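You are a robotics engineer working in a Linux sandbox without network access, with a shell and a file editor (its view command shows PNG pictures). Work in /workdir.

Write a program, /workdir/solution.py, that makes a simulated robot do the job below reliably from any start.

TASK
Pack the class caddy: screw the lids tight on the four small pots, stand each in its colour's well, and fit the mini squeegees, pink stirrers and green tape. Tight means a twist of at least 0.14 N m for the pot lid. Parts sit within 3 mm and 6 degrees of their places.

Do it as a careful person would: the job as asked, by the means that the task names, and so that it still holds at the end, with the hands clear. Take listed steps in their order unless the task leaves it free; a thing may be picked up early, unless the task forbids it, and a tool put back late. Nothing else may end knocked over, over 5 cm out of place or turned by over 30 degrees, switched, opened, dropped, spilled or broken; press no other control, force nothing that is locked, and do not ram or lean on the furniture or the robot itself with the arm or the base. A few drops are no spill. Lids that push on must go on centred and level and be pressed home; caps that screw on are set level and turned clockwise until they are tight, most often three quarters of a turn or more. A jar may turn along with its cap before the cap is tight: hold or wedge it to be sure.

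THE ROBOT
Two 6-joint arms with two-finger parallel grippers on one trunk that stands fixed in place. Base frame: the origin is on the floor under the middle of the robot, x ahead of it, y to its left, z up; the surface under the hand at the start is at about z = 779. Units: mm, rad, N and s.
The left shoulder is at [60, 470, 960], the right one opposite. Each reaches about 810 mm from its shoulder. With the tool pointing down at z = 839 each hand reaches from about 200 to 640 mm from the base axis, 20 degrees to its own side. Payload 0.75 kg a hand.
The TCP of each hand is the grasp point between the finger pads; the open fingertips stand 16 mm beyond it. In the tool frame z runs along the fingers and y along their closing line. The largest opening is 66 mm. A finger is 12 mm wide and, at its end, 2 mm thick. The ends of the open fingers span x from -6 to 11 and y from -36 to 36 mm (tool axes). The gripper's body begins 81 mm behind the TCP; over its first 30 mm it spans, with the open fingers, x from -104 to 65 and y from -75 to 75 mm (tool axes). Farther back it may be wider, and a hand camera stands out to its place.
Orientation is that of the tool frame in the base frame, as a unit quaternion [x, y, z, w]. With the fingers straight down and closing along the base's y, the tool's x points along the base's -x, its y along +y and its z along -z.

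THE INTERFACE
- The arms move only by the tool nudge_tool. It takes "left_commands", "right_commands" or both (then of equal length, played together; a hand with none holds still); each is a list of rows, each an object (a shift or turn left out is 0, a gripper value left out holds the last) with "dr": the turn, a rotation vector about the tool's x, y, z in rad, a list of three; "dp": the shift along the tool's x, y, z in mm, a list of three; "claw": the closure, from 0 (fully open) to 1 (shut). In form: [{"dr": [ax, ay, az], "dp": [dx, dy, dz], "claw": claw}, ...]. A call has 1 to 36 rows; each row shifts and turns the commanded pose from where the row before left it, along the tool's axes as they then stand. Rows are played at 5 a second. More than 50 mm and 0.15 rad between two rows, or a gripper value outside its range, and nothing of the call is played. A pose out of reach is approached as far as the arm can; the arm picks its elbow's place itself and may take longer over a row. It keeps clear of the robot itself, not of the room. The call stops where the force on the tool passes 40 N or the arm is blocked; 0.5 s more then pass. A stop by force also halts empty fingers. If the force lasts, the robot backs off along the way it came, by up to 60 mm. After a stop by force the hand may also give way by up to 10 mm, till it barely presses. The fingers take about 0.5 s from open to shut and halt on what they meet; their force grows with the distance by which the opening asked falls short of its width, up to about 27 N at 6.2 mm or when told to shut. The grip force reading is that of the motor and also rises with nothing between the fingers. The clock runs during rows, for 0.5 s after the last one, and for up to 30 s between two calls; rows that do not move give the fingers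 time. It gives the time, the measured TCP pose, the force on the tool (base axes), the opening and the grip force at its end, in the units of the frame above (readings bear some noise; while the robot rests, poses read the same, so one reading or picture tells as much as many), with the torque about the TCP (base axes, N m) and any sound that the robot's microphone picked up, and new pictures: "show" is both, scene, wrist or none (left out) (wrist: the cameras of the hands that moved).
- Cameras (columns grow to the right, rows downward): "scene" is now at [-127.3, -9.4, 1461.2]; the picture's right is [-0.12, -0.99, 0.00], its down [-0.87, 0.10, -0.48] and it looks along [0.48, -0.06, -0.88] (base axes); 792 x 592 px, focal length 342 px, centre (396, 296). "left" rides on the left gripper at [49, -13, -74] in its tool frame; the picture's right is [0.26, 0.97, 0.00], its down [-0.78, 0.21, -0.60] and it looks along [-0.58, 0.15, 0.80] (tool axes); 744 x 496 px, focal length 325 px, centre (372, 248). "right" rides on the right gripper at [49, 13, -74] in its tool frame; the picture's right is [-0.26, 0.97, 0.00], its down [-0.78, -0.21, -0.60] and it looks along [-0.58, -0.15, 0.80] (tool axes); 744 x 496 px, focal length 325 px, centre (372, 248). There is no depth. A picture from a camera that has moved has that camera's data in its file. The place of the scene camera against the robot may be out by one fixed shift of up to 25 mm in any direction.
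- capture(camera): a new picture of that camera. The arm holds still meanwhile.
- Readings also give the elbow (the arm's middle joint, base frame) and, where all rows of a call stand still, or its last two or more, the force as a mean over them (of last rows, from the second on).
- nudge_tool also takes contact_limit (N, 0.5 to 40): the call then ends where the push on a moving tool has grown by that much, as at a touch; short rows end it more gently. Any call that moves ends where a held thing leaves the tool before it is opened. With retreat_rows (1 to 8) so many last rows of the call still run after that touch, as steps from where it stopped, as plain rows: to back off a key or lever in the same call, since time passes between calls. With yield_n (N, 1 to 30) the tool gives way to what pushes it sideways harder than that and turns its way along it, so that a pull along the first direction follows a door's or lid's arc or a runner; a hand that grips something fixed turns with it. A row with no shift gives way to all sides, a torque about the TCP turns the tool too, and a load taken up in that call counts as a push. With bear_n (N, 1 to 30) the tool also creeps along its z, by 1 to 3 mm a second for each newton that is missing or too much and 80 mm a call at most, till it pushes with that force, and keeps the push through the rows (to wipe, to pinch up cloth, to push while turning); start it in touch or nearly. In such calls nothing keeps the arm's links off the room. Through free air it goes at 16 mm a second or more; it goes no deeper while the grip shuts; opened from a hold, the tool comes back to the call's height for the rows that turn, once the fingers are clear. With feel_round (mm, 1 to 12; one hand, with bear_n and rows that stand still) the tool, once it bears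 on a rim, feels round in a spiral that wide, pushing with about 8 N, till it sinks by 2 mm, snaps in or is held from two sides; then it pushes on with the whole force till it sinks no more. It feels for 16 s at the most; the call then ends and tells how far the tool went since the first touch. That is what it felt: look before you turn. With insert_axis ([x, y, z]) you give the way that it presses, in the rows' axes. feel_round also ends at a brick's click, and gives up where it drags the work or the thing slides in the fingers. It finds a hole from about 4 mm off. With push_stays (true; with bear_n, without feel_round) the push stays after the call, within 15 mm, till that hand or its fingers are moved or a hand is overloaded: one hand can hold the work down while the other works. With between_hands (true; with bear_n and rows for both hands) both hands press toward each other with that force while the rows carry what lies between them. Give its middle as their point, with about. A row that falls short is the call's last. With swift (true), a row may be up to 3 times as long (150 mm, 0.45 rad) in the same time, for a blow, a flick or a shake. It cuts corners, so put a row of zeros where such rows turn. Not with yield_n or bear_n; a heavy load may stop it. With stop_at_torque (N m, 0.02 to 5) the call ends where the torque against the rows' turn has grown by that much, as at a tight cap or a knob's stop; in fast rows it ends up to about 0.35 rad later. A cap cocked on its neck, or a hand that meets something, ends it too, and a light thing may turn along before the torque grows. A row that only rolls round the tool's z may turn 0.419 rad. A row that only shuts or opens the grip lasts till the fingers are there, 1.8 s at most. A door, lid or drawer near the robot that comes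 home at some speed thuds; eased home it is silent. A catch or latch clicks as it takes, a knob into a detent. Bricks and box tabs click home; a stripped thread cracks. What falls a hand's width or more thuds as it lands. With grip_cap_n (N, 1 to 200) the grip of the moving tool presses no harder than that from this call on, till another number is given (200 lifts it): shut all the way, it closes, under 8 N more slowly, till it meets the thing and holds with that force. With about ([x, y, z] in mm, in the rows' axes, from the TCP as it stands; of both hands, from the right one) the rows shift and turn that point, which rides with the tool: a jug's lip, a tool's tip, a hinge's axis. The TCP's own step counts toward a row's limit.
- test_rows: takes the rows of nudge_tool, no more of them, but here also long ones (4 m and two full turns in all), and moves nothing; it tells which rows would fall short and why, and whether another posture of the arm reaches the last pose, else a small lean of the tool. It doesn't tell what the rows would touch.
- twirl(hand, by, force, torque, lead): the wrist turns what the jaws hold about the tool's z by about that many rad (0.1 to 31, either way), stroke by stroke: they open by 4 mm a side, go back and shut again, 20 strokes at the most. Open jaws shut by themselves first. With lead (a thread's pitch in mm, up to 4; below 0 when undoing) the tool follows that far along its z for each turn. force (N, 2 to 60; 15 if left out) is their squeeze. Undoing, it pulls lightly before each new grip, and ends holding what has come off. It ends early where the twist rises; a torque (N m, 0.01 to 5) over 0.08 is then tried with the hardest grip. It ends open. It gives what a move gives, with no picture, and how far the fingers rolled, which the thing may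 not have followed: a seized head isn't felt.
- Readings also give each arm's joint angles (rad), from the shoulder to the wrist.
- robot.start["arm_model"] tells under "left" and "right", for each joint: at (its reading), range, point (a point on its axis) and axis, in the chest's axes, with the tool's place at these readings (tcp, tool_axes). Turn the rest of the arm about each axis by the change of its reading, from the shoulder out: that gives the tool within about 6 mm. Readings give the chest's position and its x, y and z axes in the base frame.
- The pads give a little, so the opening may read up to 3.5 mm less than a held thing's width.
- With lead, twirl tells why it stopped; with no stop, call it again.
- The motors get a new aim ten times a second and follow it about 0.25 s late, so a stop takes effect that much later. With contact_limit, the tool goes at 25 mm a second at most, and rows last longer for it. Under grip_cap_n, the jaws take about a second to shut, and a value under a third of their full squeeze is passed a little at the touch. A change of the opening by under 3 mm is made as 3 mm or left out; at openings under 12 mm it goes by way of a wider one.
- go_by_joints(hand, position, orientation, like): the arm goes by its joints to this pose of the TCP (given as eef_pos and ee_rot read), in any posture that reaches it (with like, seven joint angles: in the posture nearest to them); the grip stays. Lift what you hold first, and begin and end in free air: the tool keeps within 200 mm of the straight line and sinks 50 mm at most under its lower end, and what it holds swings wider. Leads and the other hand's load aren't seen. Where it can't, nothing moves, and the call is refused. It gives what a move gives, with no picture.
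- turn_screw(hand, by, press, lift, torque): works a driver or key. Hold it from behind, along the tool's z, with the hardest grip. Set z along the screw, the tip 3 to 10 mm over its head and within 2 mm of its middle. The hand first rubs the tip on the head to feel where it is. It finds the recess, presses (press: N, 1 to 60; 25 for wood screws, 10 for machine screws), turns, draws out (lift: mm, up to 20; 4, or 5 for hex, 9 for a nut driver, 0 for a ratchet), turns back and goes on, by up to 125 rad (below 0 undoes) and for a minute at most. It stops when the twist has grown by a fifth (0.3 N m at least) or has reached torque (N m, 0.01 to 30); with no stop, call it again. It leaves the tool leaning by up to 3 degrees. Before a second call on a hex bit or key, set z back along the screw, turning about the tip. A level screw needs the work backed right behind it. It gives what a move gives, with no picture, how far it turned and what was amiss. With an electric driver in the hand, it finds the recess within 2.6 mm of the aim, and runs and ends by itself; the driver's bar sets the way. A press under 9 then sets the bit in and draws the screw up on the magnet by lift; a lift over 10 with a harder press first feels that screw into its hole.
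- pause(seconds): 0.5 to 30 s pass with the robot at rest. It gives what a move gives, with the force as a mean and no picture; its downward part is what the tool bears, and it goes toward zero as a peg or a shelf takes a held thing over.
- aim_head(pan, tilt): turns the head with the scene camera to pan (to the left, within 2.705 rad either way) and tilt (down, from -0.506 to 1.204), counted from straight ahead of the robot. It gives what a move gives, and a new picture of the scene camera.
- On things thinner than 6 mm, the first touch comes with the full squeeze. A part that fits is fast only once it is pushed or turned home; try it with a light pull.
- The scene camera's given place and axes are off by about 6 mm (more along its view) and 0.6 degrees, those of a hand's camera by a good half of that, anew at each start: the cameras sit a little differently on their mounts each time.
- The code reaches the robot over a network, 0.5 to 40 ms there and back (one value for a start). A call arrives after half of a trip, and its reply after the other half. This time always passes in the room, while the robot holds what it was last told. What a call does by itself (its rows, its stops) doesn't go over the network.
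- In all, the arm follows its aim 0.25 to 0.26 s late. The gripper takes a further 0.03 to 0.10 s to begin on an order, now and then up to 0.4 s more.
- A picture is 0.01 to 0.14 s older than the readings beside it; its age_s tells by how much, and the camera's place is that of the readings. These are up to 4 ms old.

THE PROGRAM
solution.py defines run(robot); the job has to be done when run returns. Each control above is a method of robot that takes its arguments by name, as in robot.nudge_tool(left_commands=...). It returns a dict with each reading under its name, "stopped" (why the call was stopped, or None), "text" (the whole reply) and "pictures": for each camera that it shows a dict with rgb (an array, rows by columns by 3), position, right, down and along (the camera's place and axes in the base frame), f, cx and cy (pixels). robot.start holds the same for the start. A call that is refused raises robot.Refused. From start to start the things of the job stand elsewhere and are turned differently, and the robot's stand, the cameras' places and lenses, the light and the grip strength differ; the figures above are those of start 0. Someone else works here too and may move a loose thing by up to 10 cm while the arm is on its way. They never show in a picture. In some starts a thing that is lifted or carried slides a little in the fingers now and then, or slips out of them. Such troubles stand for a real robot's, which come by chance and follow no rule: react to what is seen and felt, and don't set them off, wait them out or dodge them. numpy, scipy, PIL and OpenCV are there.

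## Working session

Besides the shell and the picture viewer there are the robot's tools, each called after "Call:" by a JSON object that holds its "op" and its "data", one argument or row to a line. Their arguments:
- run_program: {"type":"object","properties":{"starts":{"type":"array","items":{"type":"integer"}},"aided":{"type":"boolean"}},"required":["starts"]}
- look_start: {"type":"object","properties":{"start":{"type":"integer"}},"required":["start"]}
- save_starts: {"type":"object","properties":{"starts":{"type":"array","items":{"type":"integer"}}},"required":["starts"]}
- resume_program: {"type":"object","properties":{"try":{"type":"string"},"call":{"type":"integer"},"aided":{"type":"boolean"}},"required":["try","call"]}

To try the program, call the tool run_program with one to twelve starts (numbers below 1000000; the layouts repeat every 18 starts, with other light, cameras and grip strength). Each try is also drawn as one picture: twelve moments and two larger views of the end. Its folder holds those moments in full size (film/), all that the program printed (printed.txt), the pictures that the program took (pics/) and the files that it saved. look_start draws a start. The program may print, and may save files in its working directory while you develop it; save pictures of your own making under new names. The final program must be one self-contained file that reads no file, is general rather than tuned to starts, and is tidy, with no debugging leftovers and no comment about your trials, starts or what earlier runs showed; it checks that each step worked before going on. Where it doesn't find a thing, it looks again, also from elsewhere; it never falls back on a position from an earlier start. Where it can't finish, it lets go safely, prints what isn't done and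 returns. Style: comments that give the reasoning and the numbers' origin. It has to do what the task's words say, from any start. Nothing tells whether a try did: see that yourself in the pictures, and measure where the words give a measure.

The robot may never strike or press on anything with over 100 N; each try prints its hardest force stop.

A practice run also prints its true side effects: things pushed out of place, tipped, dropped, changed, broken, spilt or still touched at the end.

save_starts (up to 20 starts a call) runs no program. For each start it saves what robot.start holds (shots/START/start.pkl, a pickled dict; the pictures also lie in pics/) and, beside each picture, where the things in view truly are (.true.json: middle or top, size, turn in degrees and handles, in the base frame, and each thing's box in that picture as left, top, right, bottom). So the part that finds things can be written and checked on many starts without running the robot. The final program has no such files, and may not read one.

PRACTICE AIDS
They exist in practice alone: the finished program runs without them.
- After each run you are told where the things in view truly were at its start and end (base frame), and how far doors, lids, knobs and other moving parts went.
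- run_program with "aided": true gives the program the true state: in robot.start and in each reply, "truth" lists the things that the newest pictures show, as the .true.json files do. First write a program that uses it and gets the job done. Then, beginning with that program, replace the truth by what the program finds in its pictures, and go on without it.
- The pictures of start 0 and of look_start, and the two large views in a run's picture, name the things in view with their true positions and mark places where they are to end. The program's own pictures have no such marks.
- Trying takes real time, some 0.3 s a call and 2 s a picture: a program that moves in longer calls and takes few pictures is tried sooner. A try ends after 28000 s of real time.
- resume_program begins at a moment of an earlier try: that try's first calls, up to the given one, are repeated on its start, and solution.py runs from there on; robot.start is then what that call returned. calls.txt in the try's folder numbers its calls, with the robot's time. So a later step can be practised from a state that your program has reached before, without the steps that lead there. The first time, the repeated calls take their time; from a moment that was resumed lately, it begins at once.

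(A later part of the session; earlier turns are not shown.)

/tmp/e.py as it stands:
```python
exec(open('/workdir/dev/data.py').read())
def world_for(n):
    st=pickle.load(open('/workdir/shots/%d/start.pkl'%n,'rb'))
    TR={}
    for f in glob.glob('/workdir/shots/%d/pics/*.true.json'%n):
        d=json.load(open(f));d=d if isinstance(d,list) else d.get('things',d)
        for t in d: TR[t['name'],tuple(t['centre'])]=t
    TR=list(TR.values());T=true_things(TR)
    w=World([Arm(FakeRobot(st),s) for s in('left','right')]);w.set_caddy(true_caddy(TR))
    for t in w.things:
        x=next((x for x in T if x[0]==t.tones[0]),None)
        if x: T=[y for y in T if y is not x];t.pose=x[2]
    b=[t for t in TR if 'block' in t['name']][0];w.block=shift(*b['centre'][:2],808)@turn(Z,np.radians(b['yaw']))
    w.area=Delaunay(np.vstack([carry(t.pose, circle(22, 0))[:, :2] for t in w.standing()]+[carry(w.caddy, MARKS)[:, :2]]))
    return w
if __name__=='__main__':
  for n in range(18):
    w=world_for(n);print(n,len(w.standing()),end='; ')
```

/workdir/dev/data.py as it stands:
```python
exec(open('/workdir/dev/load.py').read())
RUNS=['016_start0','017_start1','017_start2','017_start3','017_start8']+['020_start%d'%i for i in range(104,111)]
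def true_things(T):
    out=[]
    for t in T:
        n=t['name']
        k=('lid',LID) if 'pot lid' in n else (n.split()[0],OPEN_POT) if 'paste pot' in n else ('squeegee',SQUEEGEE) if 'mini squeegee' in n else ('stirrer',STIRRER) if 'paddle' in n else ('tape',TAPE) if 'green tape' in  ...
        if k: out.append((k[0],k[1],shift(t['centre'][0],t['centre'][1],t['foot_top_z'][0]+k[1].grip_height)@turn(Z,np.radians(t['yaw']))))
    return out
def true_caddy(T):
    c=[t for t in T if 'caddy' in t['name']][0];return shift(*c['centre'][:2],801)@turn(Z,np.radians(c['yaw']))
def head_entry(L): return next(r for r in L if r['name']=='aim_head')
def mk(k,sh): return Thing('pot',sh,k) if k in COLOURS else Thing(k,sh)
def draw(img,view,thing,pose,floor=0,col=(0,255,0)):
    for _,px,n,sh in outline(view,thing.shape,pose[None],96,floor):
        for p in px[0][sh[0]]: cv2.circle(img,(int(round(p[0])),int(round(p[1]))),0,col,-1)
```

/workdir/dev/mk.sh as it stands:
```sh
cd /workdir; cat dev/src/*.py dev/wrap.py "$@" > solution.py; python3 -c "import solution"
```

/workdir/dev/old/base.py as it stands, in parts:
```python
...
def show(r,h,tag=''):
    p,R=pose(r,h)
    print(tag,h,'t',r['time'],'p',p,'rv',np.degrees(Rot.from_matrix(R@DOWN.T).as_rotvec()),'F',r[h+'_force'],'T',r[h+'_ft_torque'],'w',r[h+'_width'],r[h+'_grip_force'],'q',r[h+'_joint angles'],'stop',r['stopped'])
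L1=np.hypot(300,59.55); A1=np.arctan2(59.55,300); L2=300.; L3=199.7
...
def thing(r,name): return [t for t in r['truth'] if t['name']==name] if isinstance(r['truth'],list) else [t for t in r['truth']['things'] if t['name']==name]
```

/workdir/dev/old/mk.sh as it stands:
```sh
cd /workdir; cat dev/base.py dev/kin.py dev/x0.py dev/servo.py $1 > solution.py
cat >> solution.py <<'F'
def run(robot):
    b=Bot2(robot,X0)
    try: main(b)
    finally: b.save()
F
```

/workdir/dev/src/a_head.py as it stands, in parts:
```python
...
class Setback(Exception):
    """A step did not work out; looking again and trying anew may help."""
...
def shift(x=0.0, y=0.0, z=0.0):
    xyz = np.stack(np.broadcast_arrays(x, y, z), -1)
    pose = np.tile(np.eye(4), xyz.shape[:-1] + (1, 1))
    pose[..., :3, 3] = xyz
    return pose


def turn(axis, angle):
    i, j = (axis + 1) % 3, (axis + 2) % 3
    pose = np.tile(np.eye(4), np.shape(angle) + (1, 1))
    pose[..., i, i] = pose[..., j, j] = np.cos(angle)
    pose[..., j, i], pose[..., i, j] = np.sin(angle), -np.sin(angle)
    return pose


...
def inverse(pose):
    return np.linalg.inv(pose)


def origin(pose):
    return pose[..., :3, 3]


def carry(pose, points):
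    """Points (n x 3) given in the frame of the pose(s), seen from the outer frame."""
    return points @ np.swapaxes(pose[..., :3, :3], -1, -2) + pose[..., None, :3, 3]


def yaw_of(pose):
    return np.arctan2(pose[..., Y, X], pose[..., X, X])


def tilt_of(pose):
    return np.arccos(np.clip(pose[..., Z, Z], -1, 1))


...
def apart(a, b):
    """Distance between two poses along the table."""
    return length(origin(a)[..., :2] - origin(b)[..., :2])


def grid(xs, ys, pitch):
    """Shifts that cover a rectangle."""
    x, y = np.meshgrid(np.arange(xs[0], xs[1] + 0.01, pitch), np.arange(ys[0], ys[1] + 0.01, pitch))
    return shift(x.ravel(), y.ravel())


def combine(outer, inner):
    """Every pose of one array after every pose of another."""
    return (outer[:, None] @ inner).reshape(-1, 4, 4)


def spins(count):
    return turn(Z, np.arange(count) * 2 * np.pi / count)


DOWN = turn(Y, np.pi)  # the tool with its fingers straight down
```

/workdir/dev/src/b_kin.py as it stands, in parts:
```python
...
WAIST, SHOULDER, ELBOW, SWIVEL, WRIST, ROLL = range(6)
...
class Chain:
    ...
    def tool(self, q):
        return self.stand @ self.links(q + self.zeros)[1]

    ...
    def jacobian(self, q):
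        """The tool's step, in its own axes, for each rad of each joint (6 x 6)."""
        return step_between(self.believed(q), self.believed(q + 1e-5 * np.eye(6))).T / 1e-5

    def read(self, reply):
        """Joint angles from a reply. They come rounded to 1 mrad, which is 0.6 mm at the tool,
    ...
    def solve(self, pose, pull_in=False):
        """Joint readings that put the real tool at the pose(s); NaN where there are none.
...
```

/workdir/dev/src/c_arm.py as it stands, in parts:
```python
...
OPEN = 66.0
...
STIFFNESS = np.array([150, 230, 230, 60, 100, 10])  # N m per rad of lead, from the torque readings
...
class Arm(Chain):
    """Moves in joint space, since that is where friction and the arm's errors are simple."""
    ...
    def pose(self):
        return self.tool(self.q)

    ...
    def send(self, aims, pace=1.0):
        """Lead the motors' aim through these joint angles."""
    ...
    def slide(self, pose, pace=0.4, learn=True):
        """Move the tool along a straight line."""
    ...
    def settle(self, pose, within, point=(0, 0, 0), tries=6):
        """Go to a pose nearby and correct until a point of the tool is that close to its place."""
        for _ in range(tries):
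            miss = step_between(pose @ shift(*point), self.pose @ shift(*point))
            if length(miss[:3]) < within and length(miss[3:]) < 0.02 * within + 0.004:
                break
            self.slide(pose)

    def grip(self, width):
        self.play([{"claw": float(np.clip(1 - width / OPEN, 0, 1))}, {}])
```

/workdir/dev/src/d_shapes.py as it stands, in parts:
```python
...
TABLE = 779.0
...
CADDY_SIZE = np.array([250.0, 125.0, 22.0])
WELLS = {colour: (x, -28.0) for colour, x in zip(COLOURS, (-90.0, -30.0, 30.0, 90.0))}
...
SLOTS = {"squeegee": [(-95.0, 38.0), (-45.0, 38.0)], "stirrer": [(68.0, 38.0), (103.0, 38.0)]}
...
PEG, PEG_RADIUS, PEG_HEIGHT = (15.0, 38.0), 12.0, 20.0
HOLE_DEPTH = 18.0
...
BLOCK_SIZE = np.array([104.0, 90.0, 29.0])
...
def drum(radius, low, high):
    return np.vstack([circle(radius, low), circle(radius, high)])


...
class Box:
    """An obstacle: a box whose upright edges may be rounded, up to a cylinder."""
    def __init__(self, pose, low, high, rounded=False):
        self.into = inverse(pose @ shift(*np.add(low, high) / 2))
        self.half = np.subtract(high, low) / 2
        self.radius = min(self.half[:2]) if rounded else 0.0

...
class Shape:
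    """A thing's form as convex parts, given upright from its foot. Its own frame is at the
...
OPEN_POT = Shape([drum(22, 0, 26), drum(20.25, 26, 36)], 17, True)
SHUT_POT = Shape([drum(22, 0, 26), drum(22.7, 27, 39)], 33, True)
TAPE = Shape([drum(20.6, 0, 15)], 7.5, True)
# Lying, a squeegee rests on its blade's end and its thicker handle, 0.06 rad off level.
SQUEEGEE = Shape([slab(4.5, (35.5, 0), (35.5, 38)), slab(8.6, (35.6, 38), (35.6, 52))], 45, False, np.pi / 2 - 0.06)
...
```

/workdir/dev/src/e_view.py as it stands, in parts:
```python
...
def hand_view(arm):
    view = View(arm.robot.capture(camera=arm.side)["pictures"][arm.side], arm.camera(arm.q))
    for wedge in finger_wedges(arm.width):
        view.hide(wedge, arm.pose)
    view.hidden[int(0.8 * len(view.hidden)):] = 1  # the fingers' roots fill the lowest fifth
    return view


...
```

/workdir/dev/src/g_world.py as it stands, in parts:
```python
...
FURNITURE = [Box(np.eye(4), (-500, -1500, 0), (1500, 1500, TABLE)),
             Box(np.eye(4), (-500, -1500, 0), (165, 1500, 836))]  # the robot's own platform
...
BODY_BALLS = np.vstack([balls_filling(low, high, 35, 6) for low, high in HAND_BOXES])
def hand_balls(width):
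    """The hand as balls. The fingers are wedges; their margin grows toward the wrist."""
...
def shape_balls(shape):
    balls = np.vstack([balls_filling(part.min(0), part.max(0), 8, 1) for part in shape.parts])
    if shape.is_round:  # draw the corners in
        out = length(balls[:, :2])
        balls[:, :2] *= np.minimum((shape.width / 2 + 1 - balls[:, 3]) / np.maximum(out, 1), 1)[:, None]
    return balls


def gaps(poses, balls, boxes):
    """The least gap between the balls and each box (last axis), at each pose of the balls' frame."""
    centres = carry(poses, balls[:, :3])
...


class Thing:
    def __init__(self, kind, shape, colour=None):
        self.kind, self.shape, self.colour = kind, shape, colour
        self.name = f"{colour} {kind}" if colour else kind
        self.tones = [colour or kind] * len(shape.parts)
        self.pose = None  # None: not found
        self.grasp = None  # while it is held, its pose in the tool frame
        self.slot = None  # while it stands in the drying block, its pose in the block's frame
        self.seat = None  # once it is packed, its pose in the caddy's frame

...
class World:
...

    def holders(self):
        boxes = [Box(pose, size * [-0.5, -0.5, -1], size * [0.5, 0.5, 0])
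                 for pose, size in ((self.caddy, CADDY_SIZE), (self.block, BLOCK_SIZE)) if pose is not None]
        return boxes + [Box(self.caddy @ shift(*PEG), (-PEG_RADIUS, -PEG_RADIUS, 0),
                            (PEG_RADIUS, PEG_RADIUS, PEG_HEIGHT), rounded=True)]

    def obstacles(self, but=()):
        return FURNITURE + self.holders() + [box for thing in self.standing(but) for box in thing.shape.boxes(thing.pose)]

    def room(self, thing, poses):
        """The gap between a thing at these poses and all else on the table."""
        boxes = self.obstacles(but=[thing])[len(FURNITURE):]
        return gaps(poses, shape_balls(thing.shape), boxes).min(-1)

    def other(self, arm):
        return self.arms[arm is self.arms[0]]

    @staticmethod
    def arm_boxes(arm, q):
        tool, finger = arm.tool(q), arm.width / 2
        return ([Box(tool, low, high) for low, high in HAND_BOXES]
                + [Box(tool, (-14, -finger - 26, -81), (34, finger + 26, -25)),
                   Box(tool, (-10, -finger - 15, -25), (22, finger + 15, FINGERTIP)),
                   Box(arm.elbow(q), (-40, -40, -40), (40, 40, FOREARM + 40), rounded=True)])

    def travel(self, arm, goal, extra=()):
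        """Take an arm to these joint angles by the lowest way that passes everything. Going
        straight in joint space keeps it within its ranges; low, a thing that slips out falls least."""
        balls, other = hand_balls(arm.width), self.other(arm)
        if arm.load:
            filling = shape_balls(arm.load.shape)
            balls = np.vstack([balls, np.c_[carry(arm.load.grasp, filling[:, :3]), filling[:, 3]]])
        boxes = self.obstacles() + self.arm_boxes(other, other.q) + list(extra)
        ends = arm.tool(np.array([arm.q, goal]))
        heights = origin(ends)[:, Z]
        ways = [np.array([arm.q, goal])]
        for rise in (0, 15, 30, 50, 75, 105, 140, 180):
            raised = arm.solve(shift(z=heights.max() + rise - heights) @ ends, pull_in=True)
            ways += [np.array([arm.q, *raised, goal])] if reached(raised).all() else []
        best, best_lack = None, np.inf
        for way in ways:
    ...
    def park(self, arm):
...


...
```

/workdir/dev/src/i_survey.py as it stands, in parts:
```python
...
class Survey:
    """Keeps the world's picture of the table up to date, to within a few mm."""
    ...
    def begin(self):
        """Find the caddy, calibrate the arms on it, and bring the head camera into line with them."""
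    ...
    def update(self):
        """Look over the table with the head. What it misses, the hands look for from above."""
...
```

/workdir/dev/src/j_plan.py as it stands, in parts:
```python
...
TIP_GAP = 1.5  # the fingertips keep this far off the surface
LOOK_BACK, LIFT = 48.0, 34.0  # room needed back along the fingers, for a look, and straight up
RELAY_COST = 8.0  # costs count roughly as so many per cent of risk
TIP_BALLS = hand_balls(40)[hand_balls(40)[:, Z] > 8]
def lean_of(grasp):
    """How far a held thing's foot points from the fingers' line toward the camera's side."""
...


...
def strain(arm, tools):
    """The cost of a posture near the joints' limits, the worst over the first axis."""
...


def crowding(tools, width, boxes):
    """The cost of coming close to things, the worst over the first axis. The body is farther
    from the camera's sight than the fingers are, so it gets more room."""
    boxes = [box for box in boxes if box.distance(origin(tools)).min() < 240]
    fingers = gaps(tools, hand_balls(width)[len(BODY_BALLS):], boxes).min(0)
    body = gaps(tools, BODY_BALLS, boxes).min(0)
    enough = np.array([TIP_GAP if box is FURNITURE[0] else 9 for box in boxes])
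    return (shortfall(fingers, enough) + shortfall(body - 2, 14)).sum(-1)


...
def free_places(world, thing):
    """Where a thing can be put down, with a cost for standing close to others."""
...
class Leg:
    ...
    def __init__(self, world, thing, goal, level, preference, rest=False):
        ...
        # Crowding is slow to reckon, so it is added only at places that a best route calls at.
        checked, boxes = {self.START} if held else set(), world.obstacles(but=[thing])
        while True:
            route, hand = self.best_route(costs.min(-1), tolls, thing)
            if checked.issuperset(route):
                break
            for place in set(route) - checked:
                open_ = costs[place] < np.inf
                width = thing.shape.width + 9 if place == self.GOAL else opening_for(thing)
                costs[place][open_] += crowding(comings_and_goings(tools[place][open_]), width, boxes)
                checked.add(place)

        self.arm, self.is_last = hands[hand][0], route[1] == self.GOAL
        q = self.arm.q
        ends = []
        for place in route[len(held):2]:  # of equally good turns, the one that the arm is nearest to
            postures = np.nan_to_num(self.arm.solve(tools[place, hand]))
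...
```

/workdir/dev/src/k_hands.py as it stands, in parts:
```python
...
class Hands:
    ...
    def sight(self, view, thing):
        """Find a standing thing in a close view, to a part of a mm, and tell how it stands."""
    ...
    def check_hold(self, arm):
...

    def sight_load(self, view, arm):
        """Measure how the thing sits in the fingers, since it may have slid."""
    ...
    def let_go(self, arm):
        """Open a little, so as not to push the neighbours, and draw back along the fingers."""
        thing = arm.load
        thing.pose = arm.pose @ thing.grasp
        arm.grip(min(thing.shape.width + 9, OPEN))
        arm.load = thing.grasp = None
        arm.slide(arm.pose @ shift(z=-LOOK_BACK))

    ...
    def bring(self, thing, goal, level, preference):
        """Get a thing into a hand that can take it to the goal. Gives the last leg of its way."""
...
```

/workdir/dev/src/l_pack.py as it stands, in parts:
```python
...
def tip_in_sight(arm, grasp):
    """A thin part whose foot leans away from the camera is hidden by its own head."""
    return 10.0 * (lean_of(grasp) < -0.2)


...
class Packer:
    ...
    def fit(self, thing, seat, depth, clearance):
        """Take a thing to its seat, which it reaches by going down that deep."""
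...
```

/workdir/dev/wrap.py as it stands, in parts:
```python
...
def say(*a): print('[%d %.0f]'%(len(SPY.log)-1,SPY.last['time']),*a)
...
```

```bash
cd /workdir; cat > dev/src/m_lids.py <<'E'


# ---------------------------------------------------------------------------------------------
# Screwing the lids on
# ---------------------------------------------------------------------------------------------

LID_SET, LID_SEATED = 37.0, 33.0  # height of the lid's middle: set on the neck, and screwed down
STROKE = (-2.85, 2.85)  # of the wrist's roll; rising is clockwise, seen from above
PRESS = 7.0  # N, keeps the lid in its thread
TWIST = 0.28  # N m; twice what the task asks, as the reading of it is rough
SEAL = 0.5  # N m for each rad that a seated lid is turned on


def bearing(arm, poses):
    return np.arctan2(*(origin(poses) - arm.shoulder).T[[Y, X]])


def wound_back(arm, places, grasp):
    """The tool, straight down and with its wrist rolled back, that holds a round thing at a place."""
    grasp = shift(*origin(grasp)) @ UPRIGHT
    places = shift(*origin(places).T) @ turn(Z, bearing(arm, places) + np.pi / 2)
    roll = np.nan_to_num(arm.solve(places @ inverse(grasp))[..., ROLL])
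    return places @ turn(Z, roll - STROKE[0]) @ inverse(grasp)


def over(pot, height):
    return pot.pose @ shift(z=height - pot.shape.grip_height)


class Lidder:
    """One hand sets the lid and runs it down. On the table the pot begins to turn along before
    the lid is tight, so it is then lifted by the lid and the other hand holds it for the rest."""

    def __init__(self, hands):
        self.hands, self.world = hands, hands.world

    def twisting_cost(self, arm, pot, places):
        """The cost of turning a lid all the way round, with the fingers straight down."""
        tools = shift(*origin(places)[:, :2].T, TABLE + LID_SEATED + 11) @ turn(Z, bearing(arm, places)) @ DOWN
        costs = strain(arm, np.stack([tools, shift(z=LOOK_BACK) @ tools]))
        boxes = self.world.obstacles(but=[pot])
        for i in np.flatnonzero(costs < np.inf):
            costs[i] += crowding((tools[i] @ spins(16))[:, None], 56, boxes)[0]
        return costs

    def prepare(self, pot):
        """See that the pot stands where an arm can twist its lid, and give that arm."""
        world, hands = self.world, self.hands
        for _ in range(3):
            costs = [self.twisting_cost(arm, pot, pot.pose[None])[0] for arm in world.arms]
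            if min(costs) < RELAY_COST / 2 and tilt_of(pot.pose) < 0.3:
                return world.arms[np.argmin(costs)]
            places, tolls = free_places(world, pot)
            tolls += apart(places, pot.pose) / 100
            tolls += np.min([self.twisting_cost(arm, pot, places) for arm in world.arms], 0)
            leg = hands.bring(pot, places[np.argmin(tolls)], TABLE, any_grip)
            hands.put_down(leg.arm, leg.pose)
        raise Setback(f"there is no room to turn a lid on the {pot.name}")

    def easiest_lid(self, pot, preference):
        costs = {}
        for lid in self.world.lids:
            try:
                if lid.pose is not None:
                    costs[lid] = Leg(self.world, lid, over(pot, LID_SET), TABLE, preference).cost
            except Setback:
                continue  # hemmed in for now
        if not costs:
            raise Setback("no lid is to be had")
        return min(costs, key=costs.get)

    def set_lid(self, arm, pot):
        world, hands = self.world, self.hands

        def level_grip(other, grasp):
            return 0.0 if other is arm and abs(lean_of(grasp)) < 0.1 else np.inf

        def tool_at(height):
            return wound_back(arm, over(pot, height), lid.grasp)

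        lid = self.easiest_lid(pot, level_grip)
        hands.bring(lid, over(pot, LID_SET), TABLE, level_grip)
        for _ in range(4):
            # From straight above the lid would hide the pot, so the hand stands back from it.
            asides = shift(z=np.arange(0, 80, 10)) @ tool_at(LID_SET + 18) @ shift(x=-42)
            free = gaps(asides, world.balls(arm), world.obstacles()).min(-1) > 8
            world.travel(arm, arm.solve(asides[np.argmax(free)]))
            view, planned = hand_view(arm), pot.pose
            hands.sight_load(view, arm)
            hands.sight(view, pot)
            say('lid grasp',origin(lid.grasp),lean_of(lid.grasp),'pot',origin(pot.pose))
            if apart(planned, pot.pose) > 15 or tilt_of(pot.pose) > 0.3:
                raise Setback(f"the {pot.name} has been moved")
            world.travel(arm, arm.solve(tool_at(LID_SET + 16)))
            for _ in range(2):
                arm.settle(tool_at(LID_SET + 8), 0.8, origin(lid.grasp))
                arm.slide(tool_at(LID_SET - 3), learn=False)
                say('set',origin(inverse(over(pot,LID_SET))@arm.pose@lid.grasp))
                if (arm.pose @ lid.grasp)[Z, 3] < over(pot, LID_SET + 2.5)[Z, 3]:  # on the rim it is 5 mm higher
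                    return lid
                arm.slide(shift(z=6) @ arm.pose, learn=False)
        raise Setback(f"the lid would not go onto the {pot.name}")

    @staticmethod
    def roll(arm, angle, press=0.0):
        """Roll the wrist alone, while the other joints keep their place and press along the tool."""
        aim = arm.q + arm.jacobian(arm.q)[Z] * press / 1000 / STIFFNESS
        arm.send([aim, np.r_[aim[:ROLL], angle]])

    def wind_back(self, arm):
        """Let go of the lid, roll back for another stroke and grip it again."""
        self.roll(arm, arm.q[ROLL])
        arm.grip(56)
        self.roll(arm, STROKE[0])
        arm.grip(0)
        self.hands.check_hold(arm)

    def run_down(self, arm, pot):
        """Two strokes make 1.8 turns; a lid is seated after about 1.2."""
        before = arm.pose[Z, 3]
        self.roll(arm, STROKE[1], PRESS)
        say('stroke 1 sank',before-arm.pose[Z,3],arm.aim_q[ROLL]-arm.q[ROLL])
        self.wind_back(arm)
        say('wound',before-arm.pose[Z,3])
        self.roll(arm, STROKE[1], PRESS)
        say('stroke 2 sank',before-arm.pose[Z,3],arm.aim_q[ROLL]-arm.q[ROLL])
        self.roll(arm, arm.q[ROLL])

    def meeting(self, arm, pot):
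        """The nearest and lowest place where the other hand can grip the pot from the side:
        the pot's place, and that hand's pose as seen from there."""
        world, holder = self.world, self.world.other(arm)
        heights = TABLE + SHUT_POT.grip_height + np.arange(70, 200, 20)
        places = combine(grid((250, 600), (-250, 250), 50), shift(z=heights))
        twists = wound_back(arm, places, pot.grasp)
        costs = strain(arm, twists[None] @ turn(Z, -STROKE[0]))
        costs += apart(places, arm.pose) / 150 + (origin(places)[:, Z] - TABLE) / 40
        # The holder's fingers lie level, its camera below, its pads well under the lid's fingertips.
        headings = turn(Z, bearing(holder, places)[:, None] + np.linspace(-1.2, 1.2, 9))
        holds = shift(z=9 - SHUT_POT.grip_height) @ headings @ turn(Y, np.pi / 2) @ shift(z=-4)
        ways = places[:, None] @ holds @ shift(z=np.array([0, -35, -70]))[:, None, None]
        costs = costs[:, None] + strain(holder, ways)
        for place, heading in zip(*np.unravel_index(np.argsort(costs, None), costs.shape)):
            if costs[place, heading] == np.inf:
                break
            way, twister = ways[:, place, heading], world.arm_boxes(arm, arm.solve(twists[place]))
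            if (gaps(way, hand_balls(OPEN), world.obstacles()).min() > 15 and gaps(way, BODY_BALLS, twister).min() > 15
                    and gaps(twists[place] @ spins(8), world.balls(arm), world.obstacles()).min() > 15):
                return places[place], holds[place, heading]
        raise Setback("the hands have no room to meet")

    def tighten(self, arm, pot):
        world, holder = self.world, self.world.other(arm)
        place, hold = self.meeting(arm, pot)
        arm.slide(shift(z=15) @ arm.pose)
        world.travel(arm, arm.solve(wound_back(arm, place, pot.grasp)))
        self.hands.sight_load(hand_view(arm), arm)
        arm.slide(wound_back(arm, place, pot.grasp))
        # What the wrist lags when it turns freely is its own friction.
        self.roll(arm, arm.q[ROLL] + 0.15)
        friction = arm.aim_q[ROLL] - arm.q[ROLL]
        say('free',friction*10,arm.reply[arm.side+'_ft_torque'])
        hanging = arm.pose @ pot.grasp
        hold = shift(*origin(hanging)) @ hold
        holder.grip(OPEN)
        world.travel(holder, holder.solve(hold @ shift(z=-70)), pot.shape.boxes(hanging))
        holder.settle(hold @ shift(z=-35), 2)
        hand_view(holder)
        holder.settle(hold, 1.5)
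        holder.grip(0)
        hand_view(holder)
        say('holder width',holder.width)
        if abs(holder.width - OPEN_POT.width + 1.2) > 3:
            raise Setback(f"the {holder.side} hand missed the {pot.name}")
        twist = 0.0
        for _ in range(60):
            angle = arm.q[ROLL] + np.clip(0.7 * (TWIST - twist) / SEAL, 0.1, 0.3)
            if angle > STROKE[1]:
                self.wind_back(arm)
                continue
            self.roll(arm, angle)
            twist = (arm.aim_q[ROLL] - arm.q[ROLL] - friction) * STIFFNESS[ROLL]
            say('twist %.2f %.3f'%(arm.q[ROLL],twist),arm.reply[arm.side+'_ft_torque'][2],arm.reply[holder.side+'_ft_torque'][2])
            if twist > TWIST:
                break
        else:
            raise Setback(f"the lid of the {pot.name} does not get tight")
        pot.tight = True
        self.roll(arm, arm.q[ROLL])
        holder.grip(OPEN)
        holder.slide(holder.pose @ shift(z=-70))
        world.park(holder)

    def shut(self, pot, seat):
        world, hands = self.world, self.hands
        arm = self.prepare(pot)
        lid = self.set_lid(arm, pot)
        world.lids.remove(lid)
        pot.shape, pot.tones = SHUT_POT, [pot.colour, "lid"]
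        arm.load, pot.grasp = pot, lid.grasp
        self.run_down(arm, pot)
        self.tighten(arm, pot)
        pot.pose = arm.pose @ pot.grasp
        leg = Leg(world, pot, world.caddy @ seat, TABLE + CADDY_SIZE[Z], any_grip, rest=True)
        hands.put_down(arm, leg.pose)
E
python3 - <<'E'
p='/workdir/dev/src/g_world.py';s=open(p).read()
s=s.replace('''        balls, other = hand_balls(arm.width), self.other(arm)
        if arm.load:
            filling = shape_balls(arm.load.shape)
            balls = np.vstack([balls, np.c_[carry(arm.load.grasp, filling[:, :3]), filling[:, 3]]])
''','''        balls, other = self.balls(arm), self.other(arm)
''')
s=s.replace('''    @staticmethod
    def arm_boxes''','''    @staticmethod
    def balls(arm):
        """The hand, with what it holds."""
        if arm.load is None:
            return hand_balls(arm.width)
        load = shape_balls(arm.load.shape)
        return np.vstack([hand_balls(arm.width), np.c_[carry(arm.load.grasp, load[:, :3]), load[:, 3]]])

    @staticmethod
    def arm_boxes''')
s=s.replace("        self.slot = None  # while","        self.tight = False  # of a pot: its lid is on and tight\n        self.slot = None  # while")
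open(p,'w').write(s)
E
cat > /tmp/f.py <<'E'
__name__='x'
exec(open('/tmp/e.py').read())
def seat_of(t,w,i=0):
    if t.kind=='pot': return shift(*WELLS[t.colour],33-HOLE_DEPTH)
    if t.kind=='tape': return shift(*PEG,7.5)
    return shift(*SLOTS[t.kind][i],t.shape.grip_height-HOLE_DEPTH)
class FH(Hands):
    def pick(s,arm,thing,tool):
        arm.q=arm.solve(tool);thing.grasp=inverse(tool)@thing.pose
        g=thing.grasp;lean=lean_of(g);thing.grasp=shift(g[0,3],0,g[2,3])@turn(Y,lean)@UPRIGHT;arm.load=thing;arm.width=thing.shape.width-1.2;thing.slot=None;s.txt+=' %s%+.0f'%(arm.side[0].upper(),lean*57.3)
    def put_down(s,arm,pose):
        t=arm.load;t.pose=pose;t.grasp=arm.load=None;s.txt+='>(%.0f,%.0f)'%tuple(origin(pose)[:2])
for n in map(int,sys.argv[1:]):
    w=world_for(n);h=FH(w,None);h.txt='';Ld=Lidder(h);t0=time.time()
    for pot in w.pots:
      try:
        h.txt+=' |'+pot.colour[0]
        arm=Ld.prepare(pot);lg=lambda o,g:0.0 if o is arm and abs(lean_of(g))<0.1 else np.inf
        lid=Ld.easiest_lid(pot,lg);h.txt+=' lid';leg=h.bring(lid,over(pot,LID_SET),TABLE,lg);w.lids.remove(lid)
        pot.shape=SHUT_POT;arm.load,pot.grasp=pot,lid.grasp;arm.q=arm.solve(leg.place)
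        pl,hold=Ld.meeting(arm,pot);h.txt+=' m%d,%d,%d'%tuple(origin(pl)-[0,0,812]);pot.pose=pl
        leg=Leg(w,pot,w.caddy@seat_of(pot,w),801,any_grip,rest=True);h.put_down(arm,leg.pose)
      except Setback as e: h.txt+=' FAIL '+str(e)
    h.txt+='\n   '
    for t,i in [(p,0) for p in w.pots]+[(w.squeegees[0],0),(w.squeegees[1],1),(w.stirrers[0],0),(w.stirrers[1],1),(w.tape,0)]:
      h.txt+=' |'+t.name[:3]
      try:
        seat=seat_of(t,w,i);leg=h.bring(t,w.caddy@seat,801,any_grip if t.shape.is_round else tip_in_sight);h.txt+=' c%.0f'%leg.cost
        t.pose=leg.pose;t.seat=seat;t.grasp=leg.arm.load=None
      except Setback as e:
        h.txt+=' FAIL '+str(e)
        for a in w.arms: a.load=None
    print(n,h.txt,'%.0fs'%(time.time()-t0),flush=True)
E
time python3 /tmp/f.py 0 8 2>&1 | tail -20
```

```text
0  |r lid L-0 m250,100,110>(230,100) |y lid L-0 m350,50,110>(230,0) |w lid L-0 m250,100,110>(305,175) |b lid L+15>(355,275) L-0 m350,50,110>(405,275)
    |red L-0 c0 |yel L-0 c0 |whi L-0 c0 |blu L-15 c0 |squ R+45>(285,145) L+45 c2 |squ R-30>(250,145) L+45 c4 |sti R+15 c0 |sti R-8 c2 |tap R-23 c5 13s
8  |r lid L-0 m300,50,90>(555,225) |y L+23>(430,150) lid L+15>(430,25) L-0 m300,50,90>(430,150) |w lid R+23>(430,25) L-0 m350,50,90>(430,25) |b lid L+45>(480,200) L-0 m350,0,90>(455,75)
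    |red L-23 c1 |yel L-38 c2 |whi R-30 c1 |blu R-30 c1 |squ R-60>(425,-65) L+45 c3 |squ FAIL no grip takes the squeegee to its place |sti R+53 c2 |sti R+30 c5 |tap R+23>(430,-75) R+45 c18 14s
real	0m28.182s
user	0m27.684s
sys	0m0.313s
```

```bash
cd /workdir; (python3 /tmp/f.py 1 2 3 4 5 6 7 9 > /tmp/o1 2>&1 & python3 /tmp/f.py 10 11 12 13 14 15 16 17 > /tmp/o2 2>&1; wait); cat /tmp/o1 /tmp/o2 | sed 's/ m[-0-9,]*//g; s/ lid//g'
```

```text
1  |r L-0>(330,75) |y R-0>(330,-25) L-0>(330,-25) |w R-38>(380,125) L-0>(355,175) |b R+15>(355,25) L-0>(430,125)
    |red L-8 c0 |yel R-8 c0 |whi L-38 c2 |blu R-45 c2 |squ R+45 c4 |squ R+30 c5 |sti R-0 c0 |sti R-8 c2 |tap R-8 c4 12s
2  |r L-0>(330,75) |y L-0>(380,175) |w R+15>(405,25) L-0>(405,25) |b R-0>(355,-25) L-0>(355,-25)
    |red L-8 c0 |yel L-15 c1 |whi R-23 c1 |blu R-15 c0 |squ R-53>(355,110) L+45 c1 |squ R-30>(355,-100) L+45 c4 |sti R+38 c1 |sti R+30 c2 |tap R-0>(380,-100) L-38 c9 12s
3  |r L-0>(380,50) |y L+15>(480,75) L+30>(405,100) L-0>(455,75) |w R-0>(380,-25) L-0>(405,0) |b L+23>(380,-100) R-0>(380,-325)
    |red R-23 c1 |yel R-38 c2 |whi R-8 c0 |blu R-0 c0 |squ R+53 c4 |squ R-23 c15 |sti R-8 c0 |sti R-8 c2 |tap R-15 c4 10s
4  |r R-0>(380,-200) |y L+8>(530,150) L-0>(380,0) |w L-38>(505,150) L-0>(430,50) |b R-0>(355,-100) L+23>(505,150) L-0>(405,125)
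    |red R-38 c1 |yel R-23 c1 |whi R-23 c1 |blu R-38 c2 |squ R+45>(390,75) L+45 c2 |squ R-30>(355,-170) R+53 c9 |sti R+15 c0 |sti R-8 c2 |tap R-23 c5 12s
5  |r L-0>(255,175) |y L-0>(280,75) |w L-0>(280,-25) |b L+23>(430,275) L-0>(405,275)
    |red L-0 c0 |yel L-0 c0 |whi R-8 c0 |blu L-23 c1 |squ R+45>(285,145) L+45 c2 |squ R-30>(285,145) L+45 c4 |sti R+15 c0 |sti R-8 c2 |tap R-23 c5 10s
6  |r L-0>(355,50) |y L-23>(355,200) L-0>(555,250) |w L-23>(355,200) L-0>(380,150) |b R-0>(355,-25) L-0>(430,50)
    |red L-0 c0 |yel L-15 c0 |whi L-30 c1 |blu R-23 c1 |squ R-53>(355,110) L+45 c1 |squ R-30>(355,110) L+45 c4 |sti R+53 c2 |sti R+38 c2 |tap L-38 c7 10s
7  |r L-0>(355,25) |y L+30>(405,100) L-0>(355,125) |w R-30>(430,50) L-0>(430,50) |b R-0>(355,-75) L-23>(430,200) L-0>(430,125)
    |red L-15 c0 |yel L-30 c1 |whi R-23 c1 |blu R-38 c2 |squ R-53>(355,110) L+45 c1 |squ R-30>(355,-65) L+53 c9 |sti R+30 c0 |sti R+30 c2 |tap R+38 c9 15s
9  |r L-0>(430,150) |y L+15>(430,50) L-0>(505,225) |w R+23>(430,50) L-0>(430,250) |b L+8>(430,50) R+8>(430,-25) L-23>(555,200) L-0>(430,50)
    |red L-8 c0 |yel L-15 c0 |whi L-30 c1 |blu R-23 c1 |squ R+45>(425,75) L+45 c1 |squ R-30>(425,5) L+45 c4 |sti R+45 c2 |sti R+38 c2 |tap R-0>(430,-75) L-38 c12 11s
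10  |r L-0>(555,225) |y L-0>(455,250) |w R-0>(355,0) L-0>(355,0) |b R+23>(355,75) L-0>(355,225)
    |red L-0 c0 |yel L-8 c0 |whi L-23 c1 |blu L-38 c2 |squ R+45>(355,-30) L+45 c1 |squ R-30>(390,-100) L+45 c4 |sti R+45 c2 |sti R+38 c2 |tap L-38 c6 11s
11  |r L-0>(380,100) |y L-0>(380,0) |w L+8>(430,175) L-30>(355,175) L-0>(430,175) |b R-0>(380,-75) L-23>(355,175) L-0>(355,175)
    |red L-15 c0 |yel R-15 c0 |whi L-38 c4 |blu R-45 c4 |squ R-53>(355,110) L+45 c1 |squ R-30>(355,110) R+45 c4 |sti R+15 c0 |sti R-8 c2 |tap R-23 c5 10s
12  |r L-0>(305,-25) |y L+15>(480,75) L-23>(355,125) L-0>(355,125) |w R-0>(355,0) L-0>(305,50) |b R-38>(480,75) L-0>(405,50)
    |red R-8 c0 |yel R-30 c1 |whi R-8 c0 |blu R-23 c1 |squ R+23 c1 |squ R+15 c4 |sti R-0 c0 |sti R-0 c2 |tap R-8 c4 12s
13  |r L-0>(530,150) |y L+23>(330,100) L-0>(455,175) |w R-23>(330,100) L-0>(330,125) |b R-0>(330,-50) L-0>(330,0)
    |red L-8 c0 |yel L-15 c1 |whi R-30 c1 |blu R-0 c0 |squ R-53>(355,110) L+45 c1 |squ R-30>(355,110) L+45 c4 |sti R+8 c0 |sti R-8 c2 |tap R-15 c5 12s
14  |r L-0>(480,175) |y L-0>(355,150) |w L-0>(405,225) |b L+8>(555,225) R+15>(355,50) L-0>(355,25)
    |red L-0 c0 |yel L-8 c0 |whi L-23 c1 |blu R-8 c0 |squ R-53>(355,110) L+45 c1 |squ R-30>(355,145) L+45 c4 |sti R+8 c0 |sti R-8 c2 |tap R-15 c5 9s
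15  |r L-0>(380,75) |y R+8>(380,0) L-0>(480,225) |w R+8>(380,0) L-0>(380,200) |b L+8>(555,175) R+8>(380,0) L-0>(380,0)
    |red L-8 c0 |yel L-23 c1 |whi L-38 c1 |blu R-8 c0 |squ R+45>(355,75) L+45 c1 |squ R-30>(355,-65) L+45 c4 |sti R+30 c1 |sti R+30 c2 |tap R+38 c10 11s
16  |r L-0>(355,275) |y L-0>(330,25) |w L+23>(430,325) L-0>(305,125) |b L+38>(430,325) L-0>(480,325)
    |red L-0 c0 |yel L-0 c0 |whi L-8 c0 |blu L-23 c1 |squ R+45>(320,145) L+45 c2 |squ R-30>(320,145) L+45 c4 |sti R+38 c2 |sti R+30 c2 |tap R-0>(330,0) L+15 c4 11s
17  |r L-0>(330,175) |y L-0>(405,275) |w L-0>(355,75) |b L+8>(555,225) R-0>(355,-25) L-0>(355,-25)
    |red L-0 c0 |yel L-15 c0 |whi R-23 c1 |blu R-8 c0 |squ R+45>(355,75) L+45 c1 |squ R-30>(355,-100) L+45 c4 |sti R+30 c1 |sti R+30 c2 |tap R+38 c15 11s
```

```bash
cd /workdir; cat > /tmp/g.py <<'E'
__name__='x'
exec(open('/tmp/f.py').read().split('for n in map')[0])
orig=Leg.best_route
def br(s,costs,tolls,thing):
    global LC;LC=costs.copy();return orig(s,costs,tolls,thing)
Leg.best_route=br
def show(n,kind,i):
    w=world_for(n);w.lids=[]
    for p in w.pots: p.shape=SHUT_POT;p.pose=w.caddy@seat_of(p,w)
    for t,j in [(w.squeegees[0],0),(w.squeegees[1],1),(w.stirrers[0],0),(w.stirrers[1],1),(w.tape,0)]:
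        if (t.kind,j)==(kind,i): break
        t.pose=w.caddy@seat_of(t,w,j)
    try: Leg(w,t,w.caddy@seat_of(t,w,j),801,any_grip if t.shape.is_round else tip_in_sight)
    except Setback as e: print(e)
    print(n,kind,'at',origin(t.pose),'goal',origin(w.caddy@seat_of(t,w,j)),'yaw',yaw_of(w.caddy)*57)
    f=lambda a:' '.join('%3s'%('.' if x==np.inf else '%.0f'%x) for x in a)
    print('lean ',f(np.degrees(lean_of(GRASPS))))
    for k,nm in((0,'st'),(1,'go')): print(nm,'L ',f(LC[k,:19]));print(nm,'R ',f(LC[k,19:]))
show(8,'squeegee',1);show(3,'squeegee',1);show(17,'tape',0);show(8,'tape',0)
E
python3 /tmp/g.py
```

```text
no grip takes the squeegee to its place
8 squeegee at [ 564. -235.  829.] goal [621.09  29.73 828.  ] yaw -83.5663645854885
lean  -68 -60 -53 -45 -38 -30 -23 -15  -7  -0   7  15  23  30  38  45  53  60  68
st L    .   .   .   .   .   .   .   .   .   .   .   .   .   .   .   .   .   .   .
st R    5   5   7   8   4   0   0   1   2   0   0   0   0   0   4   8   7   5   7
go L    .   .   .   .   .   .   .   .   .   .   .   .   .   .   .   .   .   .   .
go R    .   .   .   .   .   .   .   .   .   .   .   .   .   .   .   .   .   .   .
3 squeegee at [ 540. -286.  829.] goal [555.55 -65.35 828.  ] yaw -91.52506597458265
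lean  -68 -60 -53 -45 -38 -30 -23 -15  -7  -0   7  15  23  30  38  45  53  60  68
st L    .   .   .   .   .   .   .   .   .   .   .   .   .   .   .   .   .   .   .
st R    .   .   .   .   .   4   3   5   5   5   5   3   .   .   .   .   .   .   .
go L    .   .   .   .   .   .   .   .   .   .   .   .   .   .   .   .   .   .   .
go R    .  17  16  16  15  15  15   .   .   .   .   .   6   5   5   5   7  20   .
17 tape at [ 358.  -304.   786.5] goal [557.45   4.68 808.5 ] yaw -91.52506597458265
lean  -68 -60 -53 -45 -38 -30 -23 -15  -7  -0   7  15  23  30  38  45  53  60  68
st L    .   .   .   .   .   .   .   .   .   .   .   .   .   .   .   .   .   .   .
st R    .   .   .   1   1   0   0   0   0   0   0   0   0   0   1   1   2   .   .
go L    .   .  12  11   8   8   .   .   .   .   .   .   .  16  13  17   .   .   .
go R    .   .  14   .   .   .   .   .   .   .   .   .   .   .  15  17   .   .   .
8 tape at [ 654.  -254.   786.5] goal [627.36 -29.95 808.5 ] yaw -83.5663645854885
lean  -68 -60 -53 -45 -38 -30 -23 -15  -7  -0   7  15  23  30  38  45  53  60  68
st L    .   .   .   .   .   .   .   .   .   .   .   .   .   .   .   .   .   .   .
st R    .   .   .   3   1   0   0   3   .   .   .   2   0   0   2   .   .   .   .
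go L    .   .   .   .   .   .   .   .   .   .   .   .   .   .   .   .   .   .   .
go R    .   .  15   .   .   .   .   .   .   .   .   .   .   .   .  18   .   .   .
```

```bash
cd /workdir; cat > dev/src/n_job.py <<'E'


# ---------------------------------------------------------------------------------------------
# The job
# ---------------------------------------------------------------------------------------------

def well_of(pot):
    return shift(*WELLS[pot.colour], SHUT_POT.grip_height - HOLE_DEPTH)


class Job:
    TRIES = 1

    def __init__(self, robot):
        self.world = World([Arm(robot, side) for side in ("left", "right")])
        self.survey = Survey(robot, self.world)
        self.hands = Hands(self.world, self.survey)
        self.lidder, self.packer = Lidder(self.hands), Packer(self.hands)

    def steps(self):
        world = self.world
        for pot in world.pots:
            yield f"tighten a lid on the {pot.name}", lambda: self.lidder.shut(pot, well_of(pot))
        for pot in world.pots:
            yield f"stand the {pot.name} in its well", lambda: self.packer.fit(pot, well_of(pot), HOLE_DEPTH, 1.2)
        for parts, clearance in (world.squeegees, 0.6), (world.stirrers, 0.35):
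            for part, slot in zip(parts, SLOTS[parts[0].kind]):
                seat = shift(*slot, part.shape.grip_height - HOLE_DEPTH)
                yield f"fit a {part.name}", lambda: self.packer.fit(part, seat, HOLE_DEPTH, clearance)
        yield "fit the tape", lambda: self.packer.fit(world.tape, shift(*PEG, TAPE.grip_height), PEG_HEIGHT, 0.6)

    def run(self):
        self.survey.begin()
        for name, step in self.steps():
            say(name)
            self.survey.update()
            step()
        self.survey.update()


def run(robot):
    Job(robot).run()
E
python3 - <<'E'
p='/workdir/dev/src/j_plan.py';s=open(p).read()
s=s.replace("def crowding(tools, width, boxes):","def crowding(tools, width, boxes, level=TABLE):")
s=s.replace("enough = np.array([TIP_GAP if box is FURNITURE[0] else 9 for box in boxes])","enough = np.array([TIP_GAP if box.top <= level + 0.1 else 9 for box in boxes])  # the tips work just over level")
s=s.replace("width = thing.shape.width + 9 if","width = thing.shape.width + RELEASE if").replace("width, boxes)\n                checked","width, boxes, levels[place])\n                checked")
s=s.replace("RELAY_COST = 8.0","RELEASE = 6.0  # the fingers open by only this much to let go, so as not to push the neighbours\nRELAY_COST = 8.0")
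open(p,'w').write(s)
p='/workdir/dev/src/d_shapes.py';s=open(p).read()
s=s.replace("        self.half = np.subtract(high, low) / 2\n","        self.half, self.top = np.subtract(high, low) / 2, (pose @ shift(*high))[Z, 3]\n")
open(p,'w').write(s)
p='/workdir/dev/src/k_hands.py';s=open(p).read()
s=s.replace("arm.grip(min(thing.shape.width + 9, OPEN))","arm.grip(thing.shape.width + RELEASE)").replace('"""Open a little, so as not to push the neighbours, and draw back along the fingers."""\n        ','')
open(p,'w').write(s)
p='/workdir/dev/src/l_pack.py';s=open(p).read()
s=s.replace("return 10.0 * (lean_of","return 15.0 * (lean_of")
open(p,'w').write(s)
E
cat > dev/exp/one.py <<'E'
def main(robot):
    j=Job(robot);j.survey.begin()
    for k,(name,step) in enumerate(j.steps()):
        if k in ONLY:
            say(name);j.survey.update();step()
    j.survey.update()
E
echo 'ONLY=(0,4)' > /tmp/only.py; sh dev/mk.sh dev/exp/one.py /tmp/only.py
```

```text
(no output)
```

Call:
{"op": "run_program", "data": {
  "starts": [0]
}}

```text
start 0: the program crashed; ended at 0 s after 0 calls; force stops 0; side effects: none; picture: runs/021_start0/film.png
truly, at the start (base frame, mm): class caddy middle [438.0, 44.0, 800.0], turned -97.0 degrees; red paste pot middle [280.0, 167.0, 797.0], turned 171.0 degrees; yellow paste pot middle [415.0, 285.0, 797.0], turned -96.0 degrees; white paste pot middle [312.0, 288.0, 797.0], turned -155.0 degrees; blue paste pot middle [489.0, 253.0, 797.0], turned -1.0 degrees; mini squeegee middle [400.0, -193.0, 810.0], turned -100.0 degrees; paddle stirrer middle [390.0, -249.0, 826.0], turned -100.0 degrees; mini squeegee middle [449.0, -202.0, 810.0], turned -100.0 degrees; paddle stirrer middle [439.0, -258.0, 826.0], turned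 -100.0 degrees; green tape roll middle [266.0, -225.0, 786.0], turned -122.0 degrees; pot lid middle [281.0, 90.0, 785.0], turned -164.0 degrees; pot lid middle [219.0, -5.0, 785.0], turned -126.0 degrees; pot lid middle [235.0, 234.0, 785.0], turned 173.0 degrees; pot lid middle [279.0, -95.0, 785.0], turned -61.0 degrees; drying block middle [421.0, -221.0, 793.0], turned -100.0 degrees; backing sheet middle [672.0, 110.0, 779.0], its own corners [[522.0, 340.0, 779.0], [522.0, -120.0, 779.0], [822.0, -120.0, 779.0], [822.0, 340.0, 779.0]], 100% lying open
truly, at the end (base frame, mm): class caddy middle [438.0, 44.0, 800.0], turned -97.0 degrees; red paste pot middle [280.0, 167.0, 797.0], turned 171.0 degrees; yellow paste pot middle [415.0, 285.0, 797.0], turned -96.0 degrees; white paste pot middle [312.0, 288.0, 797.0], turned -155.0 degrees; blue paste pot middle [489.0, 253.0, 797.0], turned -1.0 degrees; mini squeegee middle [400.0, -193.0, 810.0], turned -100.0 degrees; paddle stirrer middle [390.0, -249.0, 826.0], turned -100.0 degrees; mini squeegee middle [449.0, -202.0, 810.0], turned -100.0 degrees; paddle stirrer middle [439.0, -258.0, 826.0], turned -100.0 degrees; green tape roll middle [266.0, -225.0, 786.0], turned -122.0 degrees; pot lid middle [281.0, 90.0, 785.0], turned -164.0 degrees; pot lid middle [219.0, -5.0, 785.0], turned -126.0 degrees; pot lid middle [235.0, 234.0, 785.0], turned 173.0 degrees; pot lid middle [279.0, -95.0, 785.0], turned -61.0 degrees; drying block middle [421.0, -221.0, 793.0], turned -100.0 degrees; backing sheet middle [672.0, 110.0, 779.0], its own corners [[522.0, 340.0, 779.0], [522.0, -120.0, 779.0], [822.0, -120.0, 779.0], [822.0, 340.0, 779.0]], 100% lying open
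[0 0] end; cpu 0 pictures 3
Traceback (most recent call last):
  File "solution.py", line 1699, in run
    try: (globals().get('main') or _run)(SPY)
         ~~~~~~~~~~~~~~~~~~~~~~~~~~~~~~~^^^^^
  File "solution.py", line 1712, in main
    j=Job(robot);j.survey.begin()
                 ~~~~~~~~~~~~~~^^
  File "solution.py", line 964, in begin
    view = self.head_view()
  File "solution.py", line 956, in head_view
    self.world.park(arm)
    ~~~~~~~~~~~~~~~^^^^^
  File "solution.py", line 846, in park
    self.travel(arm, goal)
    ~~~~~~~~~~~^^^^^^^^^^^
  File "solution.py", line 802, in travel
    boxes = self.obstacles() + self.arm_boxes(other, other.q) + list(extra)
            ~~~~~~~~~~~~~~^^
  File "solution.py", line 772, in obstacles
    return FURNITURE + self.holders() + [box for thing in self.standing(but) for box in thing.shape.boxes(thing.pose)]
                       ~~~~~~~~~~~~^^
  File "solution.py", line 768, in holders
    return boxes + [Box(self.caddy @ shift(*PEG), (-PEG_RADIUS, -PEG_RADIUS, 0),
                        ~~~~~~~~~~~^~~~~~~~~~~~~
ValueError: matmul: Input operand 0 does not have enough dimensions (has 0, gufunc core with signature (n?,k),(k,m?)->(n?,m?) requires 1)
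```

```bash
cd /workdir; python3 - <<'E'
p='/workdir/dev/src/g_world.py';s=open(p).read()
a=s.index('    def holders');b=s.index('    def obstacles')
s=s[:a]+'''    def holders(self):
        boxes = [Box(pose, size * [-0.5, -0.5, -1], size * [0.5, 0.5, 0])
                 for pose, size in ((self.caddy, CADDY_SIZE), (self.block, BLOCK_SIZE)) if pose is not None]
        return boxes + ([] if self.caddy is None else PEG_SHAPE.boxes(self.caddy @ shift(*PEG, PEG_SHAPE.grip_height)))

'''+s[b:]
open(p,'w').write(s)
p='/workdir/dev/src/d_shapes.py';s=open(p).read()
s=s.replace("# Lying, a sq","PEG_SHAPE = Shape([drum(PEG_RADIUS, 0, PEG_HEIGHT)], 10, True)\n# Lying, a sq")
open(p,'w').write(s)
E
sh dev/mk.sh dev/exp/one.py /tmp/only.py; wc -l solution.py dev/src/*.py | tail -20
```

```text
  1717 solution.py
   106 dev/src/a_head.py
   101 dev/src/b_kin.py
   106 dev/src/c_arm.py
    88 dev/src/d_shapes.py
   184 dev/src/e_view.py
    79 dev/src/f_sight.py
   187 dev/src/g_world.py
    84 dev/src/h_calib.py
   136 dev/src/i_survey.py
   136 dev/src/j_plan.py
   128 dev/src/k_hands.py
    78 dev/src/l_pack.py
   205 dev/src/m_lids.py
    42 dev/src/n_job.py
  3377 total
```

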